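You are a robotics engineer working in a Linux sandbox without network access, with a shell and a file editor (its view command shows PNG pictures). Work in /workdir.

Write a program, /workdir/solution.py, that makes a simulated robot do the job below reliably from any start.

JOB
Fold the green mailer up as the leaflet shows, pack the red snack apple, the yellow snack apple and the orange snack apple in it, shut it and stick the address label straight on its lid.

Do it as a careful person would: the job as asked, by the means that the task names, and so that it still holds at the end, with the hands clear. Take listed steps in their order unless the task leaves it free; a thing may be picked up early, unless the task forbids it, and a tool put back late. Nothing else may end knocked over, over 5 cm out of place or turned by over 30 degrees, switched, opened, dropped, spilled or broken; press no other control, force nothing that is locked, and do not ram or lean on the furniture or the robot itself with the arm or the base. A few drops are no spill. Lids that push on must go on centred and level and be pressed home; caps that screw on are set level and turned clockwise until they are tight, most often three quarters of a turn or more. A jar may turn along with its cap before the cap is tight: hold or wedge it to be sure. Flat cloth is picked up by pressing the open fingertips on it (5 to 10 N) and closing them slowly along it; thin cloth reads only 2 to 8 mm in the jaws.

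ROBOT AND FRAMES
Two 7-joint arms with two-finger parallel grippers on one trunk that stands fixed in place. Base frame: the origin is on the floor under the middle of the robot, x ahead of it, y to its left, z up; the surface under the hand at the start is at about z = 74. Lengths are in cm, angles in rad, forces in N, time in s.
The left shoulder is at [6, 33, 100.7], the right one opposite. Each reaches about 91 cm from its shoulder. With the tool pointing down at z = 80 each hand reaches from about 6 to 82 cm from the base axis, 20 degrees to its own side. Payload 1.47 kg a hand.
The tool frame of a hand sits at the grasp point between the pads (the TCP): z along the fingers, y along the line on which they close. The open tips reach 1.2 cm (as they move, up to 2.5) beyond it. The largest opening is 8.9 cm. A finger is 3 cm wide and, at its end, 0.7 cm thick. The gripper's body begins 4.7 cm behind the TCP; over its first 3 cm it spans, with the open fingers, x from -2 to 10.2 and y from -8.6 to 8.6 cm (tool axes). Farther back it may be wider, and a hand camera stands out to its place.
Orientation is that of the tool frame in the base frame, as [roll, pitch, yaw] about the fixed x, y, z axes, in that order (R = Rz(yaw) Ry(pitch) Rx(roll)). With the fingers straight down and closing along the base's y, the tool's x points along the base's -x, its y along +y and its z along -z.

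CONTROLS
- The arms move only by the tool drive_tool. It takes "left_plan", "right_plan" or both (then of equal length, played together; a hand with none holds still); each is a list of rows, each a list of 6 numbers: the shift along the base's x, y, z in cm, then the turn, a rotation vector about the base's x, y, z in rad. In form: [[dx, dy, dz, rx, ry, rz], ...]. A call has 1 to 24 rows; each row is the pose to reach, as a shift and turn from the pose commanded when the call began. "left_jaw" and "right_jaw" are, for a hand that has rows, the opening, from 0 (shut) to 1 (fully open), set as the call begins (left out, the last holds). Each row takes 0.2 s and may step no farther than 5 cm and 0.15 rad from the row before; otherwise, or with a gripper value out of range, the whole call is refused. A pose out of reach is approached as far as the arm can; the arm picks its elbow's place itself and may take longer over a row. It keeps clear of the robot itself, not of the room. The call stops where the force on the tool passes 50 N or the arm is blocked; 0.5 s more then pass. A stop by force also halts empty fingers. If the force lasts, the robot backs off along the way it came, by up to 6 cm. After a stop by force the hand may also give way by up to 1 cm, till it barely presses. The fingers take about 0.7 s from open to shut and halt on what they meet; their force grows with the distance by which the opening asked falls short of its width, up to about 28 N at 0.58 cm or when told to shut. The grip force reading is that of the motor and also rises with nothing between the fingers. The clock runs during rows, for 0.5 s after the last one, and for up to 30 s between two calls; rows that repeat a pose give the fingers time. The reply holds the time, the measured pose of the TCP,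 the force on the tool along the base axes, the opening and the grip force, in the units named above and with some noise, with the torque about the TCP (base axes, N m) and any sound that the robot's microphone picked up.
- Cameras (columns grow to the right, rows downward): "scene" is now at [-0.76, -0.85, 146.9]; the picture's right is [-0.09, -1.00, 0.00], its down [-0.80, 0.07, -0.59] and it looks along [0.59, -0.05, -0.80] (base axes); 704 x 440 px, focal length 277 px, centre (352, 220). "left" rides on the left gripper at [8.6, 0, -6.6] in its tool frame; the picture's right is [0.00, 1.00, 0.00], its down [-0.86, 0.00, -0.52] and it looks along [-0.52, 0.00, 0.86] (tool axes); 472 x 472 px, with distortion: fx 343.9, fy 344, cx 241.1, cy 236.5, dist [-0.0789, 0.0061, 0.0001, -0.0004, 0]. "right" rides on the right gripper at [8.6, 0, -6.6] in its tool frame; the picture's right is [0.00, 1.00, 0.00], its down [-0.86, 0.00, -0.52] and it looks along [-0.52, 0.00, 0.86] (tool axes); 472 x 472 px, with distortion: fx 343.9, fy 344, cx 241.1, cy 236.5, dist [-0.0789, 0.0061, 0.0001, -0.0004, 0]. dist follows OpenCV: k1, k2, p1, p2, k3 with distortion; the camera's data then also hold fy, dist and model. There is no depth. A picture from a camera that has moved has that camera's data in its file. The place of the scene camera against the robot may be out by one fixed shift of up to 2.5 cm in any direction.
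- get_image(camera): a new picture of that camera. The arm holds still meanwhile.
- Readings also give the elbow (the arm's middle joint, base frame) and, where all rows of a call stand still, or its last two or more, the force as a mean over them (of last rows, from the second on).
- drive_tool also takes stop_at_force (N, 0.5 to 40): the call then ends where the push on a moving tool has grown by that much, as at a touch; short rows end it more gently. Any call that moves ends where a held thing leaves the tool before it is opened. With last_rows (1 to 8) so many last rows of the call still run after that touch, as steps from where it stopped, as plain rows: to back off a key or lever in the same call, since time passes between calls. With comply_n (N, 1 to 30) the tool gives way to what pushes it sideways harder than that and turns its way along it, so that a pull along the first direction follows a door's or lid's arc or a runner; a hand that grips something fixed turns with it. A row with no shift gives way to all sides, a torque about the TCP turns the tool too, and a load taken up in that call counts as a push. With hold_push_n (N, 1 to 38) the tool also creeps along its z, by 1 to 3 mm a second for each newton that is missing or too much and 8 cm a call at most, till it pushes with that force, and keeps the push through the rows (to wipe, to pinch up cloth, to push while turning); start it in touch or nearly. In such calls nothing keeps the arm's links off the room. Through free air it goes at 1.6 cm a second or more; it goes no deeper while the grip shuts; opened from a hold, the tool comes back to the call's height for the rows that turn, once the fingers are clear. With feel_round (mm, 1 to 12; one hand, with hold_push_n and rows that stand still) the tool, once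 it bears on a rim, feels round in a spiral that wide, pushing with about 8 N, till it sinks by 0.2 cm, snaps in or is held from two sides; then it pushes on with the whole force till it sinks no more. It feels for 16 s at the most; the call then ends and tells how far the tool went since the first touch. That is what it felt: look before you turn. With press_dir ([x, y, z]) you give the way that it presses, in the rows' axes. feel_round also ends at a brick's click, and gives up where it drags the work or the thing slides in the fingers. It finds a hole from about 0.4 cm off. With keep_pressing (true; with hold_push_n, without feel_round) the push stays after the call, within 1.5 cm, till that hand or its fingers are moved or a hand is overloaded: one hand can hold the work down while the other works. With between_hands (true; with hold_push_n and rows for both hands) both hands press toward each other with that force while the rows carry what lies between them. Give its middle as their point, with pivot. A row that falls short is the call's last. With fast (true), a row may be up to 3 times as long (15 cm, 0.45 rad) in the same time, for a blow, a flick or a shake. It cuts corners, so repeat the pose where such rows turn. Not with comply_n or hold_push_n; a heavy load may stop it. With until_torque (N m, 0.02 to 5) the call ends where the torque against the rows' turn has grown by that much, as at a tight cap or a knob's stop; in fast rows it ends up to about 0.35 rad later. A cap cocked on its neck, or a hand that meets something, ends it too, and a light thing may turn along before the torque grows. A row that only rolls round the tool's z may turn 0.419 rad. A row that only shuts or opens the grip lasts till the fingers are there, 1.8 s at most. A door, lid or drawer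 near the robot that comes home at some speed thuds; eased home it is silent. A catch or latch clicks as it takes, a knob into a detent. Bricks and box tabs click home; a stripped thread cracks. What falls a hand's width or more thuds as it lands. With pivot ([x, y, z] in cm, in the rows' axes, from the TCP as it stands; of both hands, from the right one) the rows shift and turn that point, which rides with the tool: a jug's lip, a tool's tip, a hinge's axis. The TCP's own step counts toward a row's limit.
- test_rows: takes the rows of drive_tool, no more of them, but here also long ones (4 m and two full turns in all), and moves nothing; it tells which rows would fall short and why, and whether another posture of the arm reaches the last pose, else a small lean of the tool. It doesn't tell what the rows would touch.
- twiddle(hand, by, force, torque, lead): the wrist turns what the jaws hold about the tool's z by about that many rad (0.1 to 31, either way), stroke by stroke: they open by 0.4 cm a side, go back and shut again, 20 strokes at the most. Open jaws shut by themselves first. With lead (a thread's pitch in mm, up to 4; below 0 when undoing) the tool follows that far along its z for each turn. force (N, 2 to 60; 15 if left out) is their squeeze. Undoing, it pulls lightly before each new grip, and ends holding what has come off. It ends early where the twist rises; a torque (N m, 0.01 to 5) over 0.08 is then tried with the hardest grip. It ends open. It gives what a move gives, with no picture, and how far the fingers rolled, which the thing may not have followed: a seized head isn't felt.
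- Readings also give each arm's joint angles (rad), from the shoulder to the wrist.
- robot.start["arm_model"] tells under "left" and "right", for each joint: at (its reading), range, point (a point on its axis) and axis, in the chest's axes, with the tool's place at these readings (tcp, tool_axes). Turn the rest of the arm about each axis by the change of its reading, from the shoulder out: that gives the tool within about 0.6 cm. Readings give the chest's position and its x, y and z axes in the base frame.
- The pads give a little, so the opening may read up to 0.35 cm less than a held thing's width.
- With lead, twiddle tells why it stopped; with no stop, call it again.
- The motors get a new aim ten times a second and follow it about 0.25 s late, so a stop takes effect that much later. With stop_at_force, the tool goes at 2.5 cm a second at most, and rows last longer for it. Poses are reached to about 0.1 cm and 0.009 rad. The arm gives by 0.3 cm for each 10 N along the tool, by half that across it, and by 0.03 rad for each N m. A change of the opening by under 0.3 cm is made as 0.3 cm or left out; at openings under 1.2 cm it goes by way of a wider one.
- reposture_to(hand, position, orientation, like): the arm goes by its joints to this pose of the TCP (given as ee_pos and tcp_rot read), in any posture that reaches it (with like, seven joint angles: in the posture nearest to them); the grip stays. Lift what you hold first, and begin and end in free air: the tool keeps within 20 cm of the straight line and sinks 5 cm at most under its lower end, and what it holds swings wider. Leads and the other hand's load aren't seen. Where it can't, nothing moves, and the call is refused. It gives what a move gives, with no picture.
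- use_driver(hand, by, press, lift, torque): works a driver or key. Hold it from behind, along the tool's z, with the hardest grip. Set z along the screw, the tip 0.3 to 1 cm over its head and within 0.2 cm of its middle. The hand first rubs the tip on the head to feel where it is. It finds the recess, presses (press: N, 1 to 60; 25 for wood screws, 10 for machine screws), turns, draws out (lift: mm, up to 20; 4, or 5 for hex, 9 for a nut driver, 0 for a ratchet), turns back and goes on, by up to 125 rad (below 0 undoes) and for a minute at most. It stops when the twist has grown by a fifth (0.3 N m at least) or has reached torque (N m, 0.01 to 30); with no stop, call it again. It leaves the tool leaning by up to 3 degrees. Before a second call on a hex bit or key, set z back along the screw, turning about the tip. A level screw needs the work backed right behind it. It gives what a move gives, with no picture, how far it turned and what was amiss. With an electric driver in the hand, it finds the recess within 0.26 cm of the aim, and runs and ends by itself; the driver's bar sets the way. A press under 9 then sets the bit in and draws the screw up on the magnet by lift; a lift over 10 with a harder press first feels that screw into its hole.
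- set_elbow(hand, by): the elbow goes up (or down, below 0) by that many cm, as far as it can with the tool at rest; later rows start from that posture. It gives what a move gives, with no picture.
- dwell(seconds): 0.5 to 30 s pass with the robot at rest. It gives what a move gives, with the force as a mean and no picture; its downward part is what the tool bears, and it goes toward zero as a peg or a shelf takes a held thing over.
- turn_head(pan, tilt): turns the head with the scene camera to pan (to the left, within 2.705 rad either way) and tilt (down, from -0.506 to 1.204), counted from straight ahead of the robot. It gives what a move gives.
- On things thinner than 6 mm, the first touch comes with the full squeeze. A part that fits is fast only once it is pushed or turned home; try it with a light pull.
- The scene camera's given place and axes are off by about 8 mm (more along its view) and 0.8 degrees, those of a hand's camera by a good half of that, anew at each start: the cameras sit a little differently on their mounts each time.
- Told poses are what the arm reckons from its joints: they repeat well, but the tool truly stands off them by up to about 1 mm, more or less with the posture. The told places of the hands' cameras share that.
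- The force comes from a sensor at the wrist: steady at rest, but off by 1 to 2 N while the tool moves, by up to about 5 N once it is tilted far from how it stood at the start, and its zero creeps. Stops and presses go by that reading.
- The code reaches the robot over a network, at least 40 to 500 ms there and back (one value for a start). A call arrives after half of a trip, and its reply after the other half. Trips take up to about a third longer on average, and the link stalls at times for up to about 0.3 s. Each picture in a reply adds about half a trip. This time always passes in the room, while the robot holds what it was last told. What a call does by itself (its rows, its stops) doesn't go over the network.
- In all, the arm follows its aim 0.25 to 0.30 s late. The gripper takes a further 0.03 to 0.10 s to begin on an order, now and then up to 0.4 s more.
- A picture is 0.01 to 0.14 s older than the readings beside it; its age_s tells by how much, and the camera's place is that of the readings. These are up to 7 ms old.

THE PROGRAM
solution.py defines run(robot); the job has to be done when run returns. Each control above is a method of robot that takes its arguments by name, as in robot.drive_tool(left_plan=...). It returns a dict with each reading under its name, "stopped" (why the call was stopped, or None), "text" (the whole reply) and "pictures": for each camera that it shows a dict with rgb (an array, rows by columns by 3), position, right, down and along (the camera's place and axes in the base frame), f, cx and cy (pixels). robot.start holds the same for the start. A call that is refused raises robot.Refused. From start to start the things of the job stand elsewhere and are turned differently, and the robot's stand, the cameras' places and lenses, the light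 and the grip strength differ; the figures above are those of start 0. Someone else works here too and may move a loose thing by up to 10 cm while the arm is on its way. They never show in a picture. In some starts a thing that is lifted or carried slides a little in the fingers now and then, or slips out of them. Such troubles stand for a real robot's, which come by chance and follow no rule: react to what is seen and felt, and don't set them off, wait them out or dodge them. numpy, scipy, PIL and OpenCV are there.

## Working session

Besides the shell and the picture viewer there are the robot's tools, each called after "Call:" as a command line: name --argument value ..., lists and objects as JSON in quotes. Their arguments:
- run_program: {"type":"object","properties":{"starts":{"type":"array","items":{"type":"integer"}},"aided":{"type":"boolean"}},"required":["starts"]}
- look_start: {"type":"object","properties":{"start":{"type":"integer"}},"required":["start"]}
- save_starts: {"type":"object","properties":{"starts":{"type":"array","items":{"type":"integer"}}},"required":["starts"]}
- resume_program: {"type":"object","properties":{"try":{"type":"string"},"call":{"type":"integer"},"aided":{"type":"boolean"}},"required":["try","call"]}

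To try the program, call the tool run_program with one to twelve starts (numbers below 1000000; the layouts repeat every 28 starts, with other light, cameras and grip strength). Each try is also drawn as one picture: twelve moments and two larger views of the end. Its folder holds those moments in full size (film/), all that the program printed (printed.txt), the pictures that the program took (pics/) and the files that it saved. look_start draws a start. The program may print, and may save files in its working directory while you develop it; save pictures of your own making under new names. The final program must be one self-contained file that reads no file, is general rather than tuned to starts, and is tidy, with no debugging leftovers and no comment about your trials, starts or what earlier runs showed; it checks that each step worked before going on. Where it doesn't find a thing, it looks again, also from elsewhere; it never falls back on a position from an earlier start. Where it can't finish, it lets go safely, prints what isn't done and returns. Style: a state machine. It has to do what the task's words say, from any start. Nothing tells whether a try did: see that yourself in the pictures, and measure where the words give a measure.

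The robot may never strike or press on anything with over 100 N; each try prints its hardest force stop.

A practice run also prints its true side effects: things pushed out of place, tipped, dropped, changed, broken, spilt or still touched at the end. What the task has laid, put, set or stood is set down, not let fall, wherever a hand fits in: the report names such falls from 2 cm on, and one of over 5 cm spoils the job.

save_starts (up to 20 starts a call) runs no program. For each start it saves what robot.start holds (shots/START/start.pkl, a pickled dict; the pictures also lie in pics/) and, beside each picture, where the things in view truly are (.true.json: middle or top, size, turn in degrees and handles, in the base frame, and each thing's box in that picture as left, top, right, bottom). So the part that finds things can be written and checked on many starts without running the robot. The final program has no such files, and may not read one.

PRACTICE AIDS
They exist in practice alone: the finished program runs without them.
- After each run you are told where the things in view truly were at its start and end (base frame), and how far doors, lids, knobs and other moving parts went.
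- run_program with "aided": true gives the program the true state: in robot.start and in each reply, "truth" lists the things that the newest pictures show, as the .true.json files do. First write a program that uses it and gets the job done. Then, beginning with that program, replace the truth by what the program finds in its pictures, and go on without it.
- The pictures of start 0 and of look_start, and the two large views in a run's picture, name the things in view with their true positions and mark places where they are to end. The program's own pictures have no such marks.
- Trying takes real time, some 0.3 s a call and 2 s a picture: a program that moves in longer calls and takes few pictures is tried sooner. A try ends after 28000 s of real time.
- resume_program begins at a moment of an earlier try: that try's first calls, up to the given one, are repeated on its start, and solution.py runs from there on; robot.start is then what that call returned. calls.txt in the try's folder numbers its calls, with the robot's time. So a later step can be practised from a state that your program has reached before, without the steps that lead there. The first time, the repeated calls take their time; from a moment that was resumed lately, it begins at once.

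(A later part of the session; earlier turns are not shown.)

```bash
cd /workdir; cat src/d_plan.py; cat dev/lg.sh; ls runs/067_start183; ls runs/067_start183/pics | tail -30
```

```text
# ---------------------------------------------------------------- planning
# The shapes are the angles at which the hinges come to rest after each piece of work.

BACK_UP = {'back': 54}
FRONT_UP = {'front': 92, ('front ear', 1): -41, ('front ear', -1): -41}
TUCK_CREASED = {'tuck': 57}
LID_CREASED = {'lid': 28, ('wing', 1): 103}
AJAR = {'lid': 48, 'tuck': 60}
SHUT = {'back': 90, 'lid': 92, 'tuck': 88}
PIVOT = vec(0, 7, 0)
FLAT = MAILER.surface({'x': 0, 'y': 0, 'yaw': 0}) - TABLE * UP
MARGIN = 1.0


def ears_in(side):
    return {('front ear', side): 92, ('back ear', side): 95, 'front': 82}


def flap(side, outer, top, inner):
    return {('outer', side): outer, ('top', side): top, ('inner', side): inner}


def raised(side):
    return flap(side, 50, 52, 7)


def sprung(side):
    return flap(side, 51, 44, 58)


def latched(side):
    return {**flap(side, 90, 85, 95), 'back': 88, 'front': 88}


def aside(arm):
    """Out of the way of the work and of the head's view."""
    return Pose((37, -38 * arm.side, 115), axes(-UP, X))


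def turning_place(arm):
    """A pose in free air at which the upper arm stands upright, so that the shoulder can turn."""
    return aside(arm) + 15 * X


def apart(first, second):
    return cKDTree(first).query(second)[0].min()


def viewpoint(arm, room, target, heading, height):
    """A pose from which the hand's camera looks down at a target from about that side, or None."""
    for drop, turn in itertools.product((0, 4, 8), (0, 20, -20, 40, -40)):
        side = vec(cos(heading + turn), sin(heading + turn), 0) * vec(1, -arm.side, 0)
        pose = Pose(target + (height - drop) * (UP + 0.6 * side) - 4.6 * side, axes(-UP, side))
        if room.clearance(hand_points(pose, OPEN)) > 5 and arm.kinematics.follows([pose]):
            return pose
    return None


class Understudy:
    """Stands in for an arm while work is rehearsed, and notes where the hand would go."""

    force = np.zeros(3)

    def __init__(self, arm):
        self.side, self.shoulder, self.kinematics = arm.side, arm.shoulder, arm.kinematics
        self.aim, self.gap, self.ways, self.points = None, 0.0, [], []

    def travel(self, goal, *via, gap=None):
        self.aim = goal
        self.ways.append([])
        self.move(goal, gap=gap)

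    def move(self, *way, gap=None, **options):
        self.grip(gap)
        for pose in way:
            self.points += [hand_points(step, self.gap) for step in self.aim.steps_to(pose, 2, 0.2)]
            self.ways[-1].append(pose)
            self.aim = pose

    def grip(self, gap):
        self.gap = self.gap if gap is None else gap

    def press(self, pose, force):
        self.move(pose)

    def bear(self, force):
        pass

    def raise_elbow(self):
        pass


class Rehearsal:
    """The room and the reach that a piece of work takes, wherever the mailer lies."""

    def __init__(self, work, hand, other, shape):
        self.hand, self.arms, box = hand, [Understudy(hand), Understudy(other)], Frame(0, 0, 0)
        work(*self.arms, box)
        self.mailer = box.local(MAILER.surface(placed(shape, box)))
        points = box.local(np.concatenate([points for arm in self.arms for points in arm.points]))
        self.points = np.r_[self.mailer, np.unique((points * 1.5).round(), axis=0) / 1.5]

    def footprint(self, box):
        return self.points @ box.R.T + box.origin

    def within_reach(self, box, spare):
        shift = vec(box.x, box.y, 0)
        return all(arm.kinematics.follows([pose.turned(TABLE * UP, box.R) + shift for pose in way], spare)
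                   for arm in self.arms for way in arm.ways)


def holding(work, back, hand_over=False):
    """The work of one hand, together with the other one's hold on the lid, which it may take over afterward."""
    def both(hand, holder, box):
        for arm in (holder, hand) if hand_over else (holder,):
            poise_at_lid(arm, box, back, 0)
            grip_lid(arm, box, back, 0)
        work(hand, holder, box)
    return both


def back_wall_work(hand, helper, blank):
    poise_at_tuck(hand, helper, blank)
    get_under_tuck(hand, helper, blank, 4.8)
    sweep_back_wall(hand, helper, blank)


def front_wall_work(hand, helper, blank):
    pin_base(helper, blank, 2.5)
    raise_front_wall(hand, blank)
    poise_at_front_wall(hand, blank)
    fold_front_wall(hand, helper, blank, 26)
    holder = hand if hand.side < 0 else helper
    poise_at_lid(holder, blank, BACK_UP['back'], 0)
    grip_lid(holder, blank, BACK_UP['back'], 0)


def ear_work(hand, holder, box):
    fold_ears(hand, box, BACK_UP['back'])


def flap_work(hand, holder, box):
    nudge_front_wall(hand, box, 86)
    raise_side(hand, holder, box, box, 60, 0)


def latch_work(hand, holder, box):
    latch_side(hand, box, False)


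def side_work(hand, holder, box):
    flap_work(hand, holder, box)
    latch_work(hand, holder, box)


def packing_work(hand, holder, box):
    for slot in SLOTS:
        hand.travel(over_slot(box, slot), gap=OPEN)
        hand.move(slot_pose(box, slot))


def closing_work(hand, other, box):
    fold_wing(hand, box)
    grip_wing(hand, box)
    fold_wing(other, box)
    fold_tuck(other, box)
    crease_lid(hand, box)
    square_wing(other, box)
    shut_lid(hand, other, box, backstop(other, box))


def sticking_work(hand, helper, box, pinch):
    hover_label(hand, label_spot(box), pinch)
    lay_label(hand, helper, label_spot(box), pinch, HANGING)
    smooth_label(helper, label_spot(box))


def label_work(pinch):
    def work(hand, other, box):
        closing_work(hand, other, box)
        for turn in (-3, 3):
            sticking_work(other, hand, Frame(box.x, box.y, box.yaw + turn), pinch)
    return work


class Plan:
    """Where the mailer is to lie for each stage, so that the arms reach it and touch nothing else."""

    def __init__(self, bot, room):
        self.bot, self.room, self.stations, self.hands, self.zones = bot, room, {}, {}, {'slide': None}
        self.lay_out('slide', None)

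    def lay_out(self, stage, box):
        """Plans the stages from this one on, for a mailer that lies there now."""
        left, right = self.bot.arms
        self.done = list(itertools.takewhile(lambda name: name != stage, self.zones))
        self.last, self.shape = box, {}
        self.add('back wall', self.edge_places(), (back_wall_work, right, 0), (back_wall_work, left, 6))
        self.shape.update(BACK_UP)
        self.add('front wall', self.edge_places(), (front_wall_work, left, 0), (front_wall_work, right, 3))
        self.shape.update(FRONT_UP)
        for hand in (right, left):
            self.add(f'{hand.name} ears', self.work_places(hand), (holding(ear_work, 54, hand is right), hand, 0))
            self.shape.update(ears_in(hand.side))
        for hand in (left, right):
            self.add(f'{hand.name} flap', self.work_places(hand), (holding(side_work, self.shape['back']), hand, 0),
                     (holding(flap_work, self.shape['back']), hand, 12))
            self.shape.update(raised(hand.side), back=88)
            self.add(f'{hand.name} latch', self.work_places(hand), (holding(latch_work, 88, hand is left), hand, 0))
            self.shape.update(latched(hand.side))
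        self.add('pack', self.work_places(right), (holding(packing_work, 88), right, 0))
        self.add('close', self.work_places(None, -100), *[
            (holding(label_work(pinch), 88), right, 4 * rank) for rank, pinch in enumerate(self.pinches()[:3])])

    def edge_places(self):
        """Places with the front wall beyond the table's edge, each with how ill it suits."""
        return [(Frame(self.room.edge(y) + inset, y, -90), 0.3 * abs(y) + 2 * abs(inset - 8))
                for y in range(-34, 9, 2) for inset in (8, 7, 6, 5)]

    def work_places(self, hand, best_yaw=-90):
        middle = -4.5 + 4.5 * hand.side if hand else -5
        nearest = self.room.edge(0) + 7.5
        return [(Frame(x, y, yaw), 0.6 * abs(x - 48) + 0.2 * abs(y - middle) + 0.4 * abs(yaw - best_yaw))
                for x in sorted({max(x, nearest) for x in (39, 42, 45, 48, 51, 54)})
                for y in range(-40, 11, 2) for yaw in (-90, -100, -80, -110, -70)]

    def add(self, stage, places, *ways):
        """Picks the best place, and the best of the ways to do a stage: its work, its hand and a handicap."""
        if stage in self.done:
            return
        choices = []
        for work, hand, handicap in ways:
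            rehearsal = Rehearsal(work, hand, self.bot.other(hand), self.shape)
            for box, cost in places:
                room = self.room.clearance(rehearsal.footprint(box))
                if room >= MARGIN:
                    shift = 0 if self.last is None or box.near(self.last, 0.1, 0.1) else 3
                    choices += [(handicap + cost + shift + 2 * max(0, 2.5 - room) + strain, rehearsal, box, spare)
                                for strain, spare in ((0, 0.13), (5, 0.05))]
        for _, rehearsal, box, spare in sorted(choices, key=lambda choice: choice[0]):
            way = [frame.point(0, 0, 0) + rehearsal.mailer @ frame.R.T for frame in blend(self.last or box, box)]
            if self.room.clearance(np.concatenate(way)) >= MARGIN / 2 and rehearsal.within_reach(box, spare):
                self.stations[stage], self.hands[stage], self.last = box, rehearsal.hand, box
                self.zones[stage] = low_part(np.concatenate([rehearsal.footprint(box), *way]))
                return
        raise Trouble(f'there is no room for the {stage}')

    def pinches(self, box=None):
        """The ways to pinch the label that the left arm reaches at the feeder and over the box, the easiest first."""
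        def strain(pinch):
            hand, helper = Understudy(self.bot.left), Understudy(self.bot.right)
            poise_at_label(hand, self.room.feeder, pinch)
            peel_label(hand, self.room.feeder, pinch)
            if box:
                sticking_work(hand, helper, box, pinch)
            return leading(not all(hand.kinematics.follows(way, spare) for way in hand.ways)
                           for spare in (0.15, 0.09, 0.03))

        strains = {pinch: strain(pinch) for pinch in PINCHES}
        if min(strains.values()) == 3:
            raise Trouble('the label is out of reach')
        return sorted((pinch for pinch in PINCHES if strains[pinch] < 3), key=strains.get)

    def slide(self, blank):
        """Finds strokes that bring the flat blank to the table's edge."""
        enough = min(MARGIN, self.room.clearance(swept([blank])) - 0.3)
        for way in self.ways_to_edge(blank, enough):
            if self.room.clearance(swept(way)) >= enough and (strokes := self.strokes_along(way)):
                hands = [hand_points(in_notch(finger, frame, 1), 0)
                         for fingers, frames in strokes for finger in fingers for frame in frames]
                self.zones['slide'] = low_part(np.concatenate([swept(way), *hands]))
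                return strokes
        raise Trouble('there is no room to turn the blank')

    def ways_to_edge(self, blank, enough):
        """Straight ways, ways with a turn in a free place, and at last winding ones."""
        goal, edge = self.stations['back wall'], self.room.edge(0)
        turn = signed(goal.yaw - blank.yaw)
        ends = [Frame(goal.x, goal.y, blank.yaw + way) for way in (turn, turn - math.copysign(360, turn))
                if abs(way) < 250]
        places = list(itertools.product(np.arange(edge + 8, edge + 33, 3), range(-30, 13, 3)))
        yield from sorted([blend(blank, end) for end in ends] + [
            blend(blank, around(*place, blank.yaw), around(*place, end.yaw), end)
            for end in ends for place in places], key=len)
        for turn, end in itertools.product((3, 1.5, 4.5, 2), ends):
            yield from self.winding_way(blank, end, enough, vec(0.84, 0.84, turn))

    def winding_way(self, blank, end, enough, step):
        """Searches step by step, in x, y and yaw, for a way out of a tight spot."""
        first, last = (vec(*frame.point(*PIVOT)[:2], frame.yaw) for frame in (blank, end))
        queue, seen = [(0, 0, (0, 0, 0), [])], set()
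        while queue and len(seen) < 20000:
            _, cost, cell, way = heapq.heappop(queue)
            way = way + [around(*(first + step * cell))]
            if (room := self.room.clearance(swept(way[-1:]))) < enough:
                continue
            if np.abs((last - first) / step - cell).max() < 1:
                yield way + [end]
                return
            for move in itertools.product((-1, 0, 1), repeat=3):
                if (ahead := tuple(np.add(cell, move))) not in seen:
                    seen.add(ahead)
                    spent = cost + norm(move) + 0.5 * max(0, 3 - room)
                    heapq.heappush(queue, (spent + 2 * norm((last - first) / step - ahead), spent, ahead, way))

    def strokes_along(self, way):
        """Splits a way into stretches, each with a pair of fingers that can steer the blank along it."""
        strokes = []
        while len(way) > 1:
            lasts = functools.cache(functools.partial(self.steers, way))
            pairs = [[Finger(arm, *notch, camera * notch[1]) for arm, notch, camera in zip(arms, cage, cameras)]
                     for cage in CAGES for arms in itertools.permutations(self.bot.arms)
                     for cameras in itertools.product((1, -1), repeat=2)]
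            count, fingers = 0, None
            for pair in pairs:
                if count < len(way) and min(map(lasts, pair)) > count:
                    clear = leading(hands_apart(pair, frame) for frame in way[:min(map(lasts, pair))])
                    count, fingers = max((count, fingers), (clear, pair), key=lambda choice: choice[0])
            if count < min(4, len(way)):
                return None
            strokes.append((fingers, way[:count]))
            way = way[count - 1:]
        return strokes

    def steers(self, way, finger):
        """For how many frames of a way a finger can stay in its notch. Once off the table, it has to stay off."""
        inside = np.array([in_notch(finger, frame).p[0] for frame in way]) - self.room.edge(0)
        least = np.minimum.accumulate(inside)
        clear = leading(min(self.room.clearance(hand_points(in_notch(finger, frame, out), 0)) for out in (0, 1))
                        >= MARGIN / 2 for frame in way[:leading((least > -0.5) | (inside < least + 0.3))])
        return clear and finger.arm.kinematics.passes([in_notch(finger, frame, 0.8, 8) for frame in way[:clear]])

    def free_stages(self, apple, stage):
        """For how many stages from this one on an apple is out of the way."""
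        stages = list(self.zones)
        return leading(self.zones[name].query(apple)[0] > APPLE + 1.5 for name in stages[stages.index(stage):])

    def parking_places(self, apple, others, stage):
        """Free places on the table, first those that are near and stay out of the way the longest."""
        places, shoulder = [], self.bot.right.shoulder[:2]
        for x, y in itertools.product(np.arange(5, 50, 2), np.arange(5, 110, 2)):
            place = vec(self.room.edge(apple[1]) + x, self.room.right + y)
            reach, stages = norm(place - shoulder), self.free_stages(place, stage)
            if (stages and 28 < reach < 70 and all(norm(place - other) > 8 for other in others)
                    and self.room.clearance(vec(*place, TABLE + APPLE)[None]) > 6):
                crowded = max(0, 7 - min(x, y)) + max(0, reach - 60) + max(0, 7 - self.zones[stage].query(place)[0])
                places.append((norm(place - apple) + 4 * crowded - 30 * stages, place))
        return [place for _, place in sorted(places, key=lambda choice: choice[0])]


def low_part(points):
    """What would meet an apple on the table, seen from above."""
    return cKDTree(points[points[:, 2] < TABLE + 2 * APPLE + 1.5, :2])


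def swept(way):
    return np.concatenate([FLAT @ frame.R.T + frame.origin for frame in way])


def around(x, y, yaw):
    """The blank's frame with the middle of the sheet at a point."""
    return Frame(*Frame(x, y, yaw).point(*-PIVOT)[:2], yaw)


def blend(*frames):
    """Small steps through these frames, turning about the middle of the sheet."""
    way = [frames[0]]
    for start, end in zip(frames, frames[1:]):
        first, last = (vec(*frame.point(*PIVOT)[:2], frame.yaw) for frame in (start, end))
        count = math.ceil(max(norm((last - first)[:2]) / 1.2, abs(last[2] - first[2]) / 3) - 1e-6)
        way += [around(*step) for step in np.linspace(first, last, count + 1)[1:]]
    return way


def hands_apart(fingers, blank):
    """Whether the hands, and the arms seen from above, keep clear of each other."""
    poses = [in_notch(finger, blank) for finger in fingers]
    arms = [np.linspace(finger.arm.shoulder, pose.p, 15)[:, :2] for finger, pose in zip(fingers, poses)]
    return apart(*arms) > 17 and apart(*(hand_points(pose, 0) for pose in poses)) > 8
#!/bin/bash
# dev/lg.sh log 'from-regex' 'to-regex' : compact log view
sed -n "/$2/,/${3:-^END}/p" $1 | grep -vE " pic (scene|left|right)| dwell" | sed -E 's/ J\[[^]]*\] E\[[^]]*\]//g; s/ mm [0-9.]+ stray [0-9.]+ cpu [0-9.]+//; s/travel\/travel/tr/; s/the force on the tool changed by as much.*//; s/  +/ /g; s/\[ /[/g' | cut -c1-${W:-200}
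calls.txt
film
film.png
log.txt
pics
printed.txt
snap_020_slide.txt
snap_061_slide.txt
snap_076_back_wall.txt
snap_111_front_wall.txt
snap_150_right_ears.txt
snap_175_left_ears.txt
snap_203_left_flap.txt
snap_229_left_latch.txt
snap_268_right_flap.txt
snap_297_right_latch.txt
snap_337_place.txt
snap_349_pack.txt
snap_368_pack.txt
snap_387_pack.txt
snap_406_pack.txt
snap_410_right_wing.txt
snap_430_left_wing.txt
snap_455_tuck.txt
snap_465_crease.txt
snap_481_shut.txt
snap_511_shut.txt
snap_544_shut.txt
snap_577_shut.txt
snap_611_shut.txt
snap_645_shut.txt
snap_679_shut.txt
snap_708_shut.txt
solution.py
tracks.pkl
712_scene.json
712_scene.png
713_right.json
713_right.png
726_scene.json
726_scene.png
727_right.json
727_right.png
734_scene.json
734_scene.png
736_scene.json
736_scene.png
737_right.json
737_right.png
741_scene.json
741_scene.png
742_right.json
742_right.png
755_scene.json
755_scene.png
756_right.json
756_right.png
767_scene.json
767_scene.png
769_scene.json
769_scene.png
770_right.json
770_right.png
772_scene.json
772_scene.png
```

```bash
cd /workdir; grep -n "== \|STATE\|shut" runs/067_start183/log.txt | head -60; echo; W=230 dev/lg.sh runs/067_start183/log.txt 'snap_410' 'snap_544' | head -5; grep -n "" runs/067_start183/log.txt | sed -n '1,5p'
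```

```text
1:== survey call 0 t=0 apples []
24:== slide call 20 t=45 apples [[53.9, -25.6], [75.1, -24.9], [82.8, -16.1]]
71:== slide call 61 t=138 apples [[75.1, -24.9], [82.8, -16.1], [57.1, -34.8]]
89:== back wall call 76 t=155 apples [[75.1, -24.9], [82.8, -16.1], [57.1, -34.8]]
127:== front wall call 111 t=218 apples [[82.8, -16.1], [57.1, -34.8], [65.1, -32.8]]
171:== right ears call 150 t=287 apples [[82.8, -16.1], [57.1, -34.8], [65.1, -32.8]]
200:== left ears call 175 t=333 apples [[82.8, -16.1], [57.1, -34.8], [65.1, -32.8]]
232:== left flap call 203 t=387 apples [[82.8, -16.1], [57.1, -34.8], [65.1, -32.8]]
262:== left latch call 229 t=432 apples [[82.8, -16.1], [57.1, -34.8], [65.1, -32.8]]
306:== right flap call 268 t=505 apples [[82.8, -16.1], [57.1, -34.8], [65.1, -32.8]]
339:== right latch call 297 t=560 apples [[82.8, -16.1], [57.1, -34.8], [65.1, -32.8]]
384:== place call 337 t=633 apples [[82.8, -16.1], [57.1, -34.8], [65.1, -32.8]]
399:== pack call 349 t=649 apples [[82.8, -16.1], [57.1, -34.8], [65.1, -32.8]]
421:== pack call 368 t=684 apples [[82.8, -16.1], [65.1, -32.8]]
443:== pack call 387 t=726 apples [[82.8, -16.1]]
465:== pack call 406 t=768 apples []
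471:== right wing call 410 t=776 apples []
495:== left wing call 430 t=810 apples []
524:== tuck call 455 t=852 apples []
537:== crease call 465 t=869 apples []
556:== shut call 481 t=900 apples []
563:  487 914s shut_lid/travel/travel L [-5.48  9.93 14.16] F[ 1 -1 -4] g0.0 J[-0.1  1.2  0.8  0.8  0.3  1.6 -0.1] E[ 35  31 107]
564:  488 916s shut/shut_lid L [-0.58  7.54  5.15] F[ 1 -1 -4] g0.0 J[-0.1  1.3  0.7  1.1  0.3  1.3 -0.2] E[ 35  31 106]
565:  489 918s shut_lid/travel/travel R [ 1.07 -0.44 23.3 ] F[0 0 0] g6.99 J[ 0.5  0.1  0.1  1.8 -0.   1.2  2.4] E[ 13 -29 129]
566:  490 922s shut/shut_lid R [ 1.06 -0.94  9.87] F[-1 -3  4] g7.07 J[ 0.5  0.2  0.1  2.1 -0.   0.8  2.4] E[ 17 -27 128]
567:  491 924s shut/shut_lid R [ 1.04 -1.46  8.66] F[ 1 -1  9] g7.18 J[ 0.5  0.2  0.1  2.1 -0.1  0.8  2.4] E[ 16 -27 128]
568:  492 926s shut/shut_lid R [ 1.13 -2.35  8.45] F[0 2 5] g8.55 J[ 0.5  0.2  0.1  2.1 -0.   0.7  2.4] E[ 16 -27 128]
569:  493 928s shut/shut_lid R [ 1.14 -2.64  7.25] F[0 1 5] g8.55 J[ 0.5  0.3  0.1  2.2 -0.   0.7  2.4] E[ 17 -27 128]
570:  494 930s shut/shut_lid R [ 1.02 -8.08 10.46] F[0 0 0] g8.47 J[ 0.5  0.1  0.1  2.3 -0.   0.8  2.5] E[ 13 -28 129]
571:  495 933s shut/shut_lid R [ 0.96 -7.85  6.72] F[1 1 6] g8.59 J[ 0.5  0.2  0.1  2.3 -0.1  0.7  2.5] E[ 15 -27 129]
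572:  496 935s shut/shut_lid R [ 7.01 -8.07 16.33] F[0 0 0] g8.47 J[ 0.5 -0.1  0.1  2.3  0.   0.9  2.4] E[  7 -32 130]
573:  497 938s shut/shut_lid L [-12.61   6.98  17.2 ] F[ 1 -1 -3] g0.0 J[-0.3  1.1  0.8  1.1  0.3  1.6 -0.2] E[ 33  37 112]
578:TROUBLE shut the lid panel stands at 56 degrees
592:== shut call 511 t=961 apples []
598:  516 973s shut_lid/travel/travel L [-5.64  9.94 14.13] F[ 1 -1 -3] g0.0 J[-0.2  1.4  1.3  0.8 -0.3  1.6  0.1] E[ 36  34 103]
599:  517 975s shut/shut_lid L [-0.52  7.56  5.18] F[ 1 -1 -3] g0.0 J[-0.2  1.6  1.3  1.1 -0.3  1.3  0.1] E[ 36  35 100]
600:  518 977s shut_lid/travel/travel R [ 0.95 -0.44 23.32] F[0 0 0] g6.99 J[ 0.4  0.1  0.2  1.9 -0.   1.2  2.4] E[ 13 -29 129]
601:  519 981s shut/shut_lid R [ 1.07 -0.87  9.72] F[0 0 1] g6.99 J[ 0.4  0.2  0.2  2.1 -0.1  0.8  2.4] E[ 17 -27 128]
602:  520 982s shut/shut_lid R [ 0.96 -1.74  8.01] F[0 0 0] g6.99 J[ 0.4  0.3  0.2  2.1 -0.1  0.8  2.4] E[ 17 -27 128]
603:  521 983s shut/shut_lid R [ 0.97 -2.72  8.01] F[0 0 0] g8.47 J[ 0.4  0.2  0.2  2.2 -0.1  0.8  2.4] E[ 17 -27 128]
604:  522 985s shut/shut_lid R [ 0.95 -2.88  7.  ] F[-1  1  2] g8.51 J[ 0.5  0.3  0.1  2.2 -0.   0.7  2.4] E[ 17 -27 128]
605:  523 986s shut/shut_lid R [ 1.01 -8.09 10.58] F[0 0 1] g8.51 J[ 0.5  0.1  0.1  2.3 -0.   0.8  2.5] E[ 12 -28 129]
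606:  524 990s shut/shut_lid R [ 0.92 -7.9   6.69] F[1 1 6] g8.59 J[ 0.5  0.2  0.1  2.3 -0.   0.7  2.5] E[ 14 -27 129]
607:  525 992s shut/shut_lid l [-0.57  7.56  5.12] F[ 1 -1 -4] g0.0 J[-0.2  1.6  1.3  1.1 -0.3  1.3  0.1] E[ 36  35 100] R [ 7.07 -8.06 16.22] F[0 0 0] g8.47 J[ 0.5 -0.2  0.1  2.4  0.   0.9  2.4] E[  6 -32 131]
608:  526 995s shut/shut_lid L [-12.49   7.08  17.13] F[ 1 -1 -4] g0.0 J[-0.5  1.4  1.4  1.1 -0.3  1.6  0.1] E[ 34  41 106]
613:TROUBLE shut the lid panel stands at 56 degrees
631:== shut call 544 t=1028 apples []
637:  549 1039s shut_lid/travel/travel L [-5.59  9.97 14.14] F[ 1 -1 -3] g0.0 J[-0.2  1.3  1.2  0.9 -0.1  1.5  0. ] E[ 35  34 105]
638:  550 1040s shut/shut_lid L [-0.54  7.44  5.08] F[ 1 -1 -4] g0.0 J[-0.2  1.4  1.1  1.1 -0.1  1.3  0. ] E[ 36  35 102]
639:  551 1043s shut_lid/travel/travel R [ 1.07 -0.42 23.35] F[0 0 1] g6.99 J[ 0.4  0.1  0.2  1.9 -0.   1.2  2.4] E[ 13 -29 129]
640:  552 1048s shut/shut_lid R [ 1.02 -0.9   9.69] F[0 1 1] g6.99 J[ 0.4  0.2  0.2  2.1 -0.1  0.8  2.4] E[ 17 -27 128]
641:  553 1049s shut/shut_lid l [-0.54  7.46  5.09] F[ 1 -1 -4] g0.0 J[-0.2  1.4  1.1  1.1 -0.1  1.3  0. ] E[ 36  35 102] R [ 0.94 -1.81  8.02] F[0 0 1] g6.99 J[ 0.4  0.3  0.2  2.1 -0.1  0.8  2.4] E[ 17 -27 128]
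642:  554 1051s shut/shut_lid l [-0.55  7.46  5.09] F[ 1 -1 -4] g0.0 J[-0.2  1.4  1.1  1.1 -0.1  1.3  0. ] E[ 36  35 102] R [ 1.01 -2.82  8.03] F[0 0 1] g8.47 J[ 0.4  0.2  0.2  2.2 -0.1  0.7  2.4] E[ 17 -27 128]
643:  555 1052s shut/shut_lid R [ 0.96 -2.92  6.99] F[0 0 3] g8.51 J[ 0.4  0.3  0.2  2.2 -0.1  0.7  2.4] E[ 17 -27 128]
644:  556 1054s shut/shut_lid R [ 1.   -8.07 10.51] F[0 0 0] g8.47 J[ 0.5  0.1  0.2  2.3 -0.   0.8  2.5] E[ 12 -29 129]
645:  557 1057s shut/shut_lid R [ 1.   -7.87  6.69] F[1 1 6] g8.59 J[ 0.5  0.2  0.2  2.3 -0.1  0.7  2.5] E[ 15 -28 129]
646:  558 1059s shut/shut_lid R [ 7.03 -8.09 16.31] F[0 0 0] g8.47 J[ 0.4 -0.2  0.2  2.4  0.   0.9  2.4] E[  6 -32 130]
647:  559 1062s shut/shut_lid L [-12.49   6.99  17.14] F[ 1 -1 -4] g0.0 J[-0.4  1.2  1.2  1.1 -0.1  1.5  0. ] E[ 34  41 108]
652:TROUBLE shut the lid panel stands at 57 degrees
670:== shut call 577 t=1094 apples []

1:== survey call 0 t=0 apples []
2:  1 4s reposture_to l [37.03 37.98 39.86] F[0 0 0] g8.89 J[-0.1 -0.5 -0.   2.  -0.   1.7 -0.2] E[ -4  32 129]
3:  2 7s reposture_to r [ 37.   -37.94  39.82] F[0 0 0] g8.89 J[-0.2 -0.5 -0.   2.  -0.   1.7 -0.2] E[ -4 -32 129]
4:  3 7s pic scene survey/view
5:  4 13s survey/travel/travel L [ 8.   -1.51 25.8 ] F[0 0 0] g8.89 J[ 0.4  0.3  0.3  1.5 -0.1  1.3 -1.9] E[ 18  26 127]
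```

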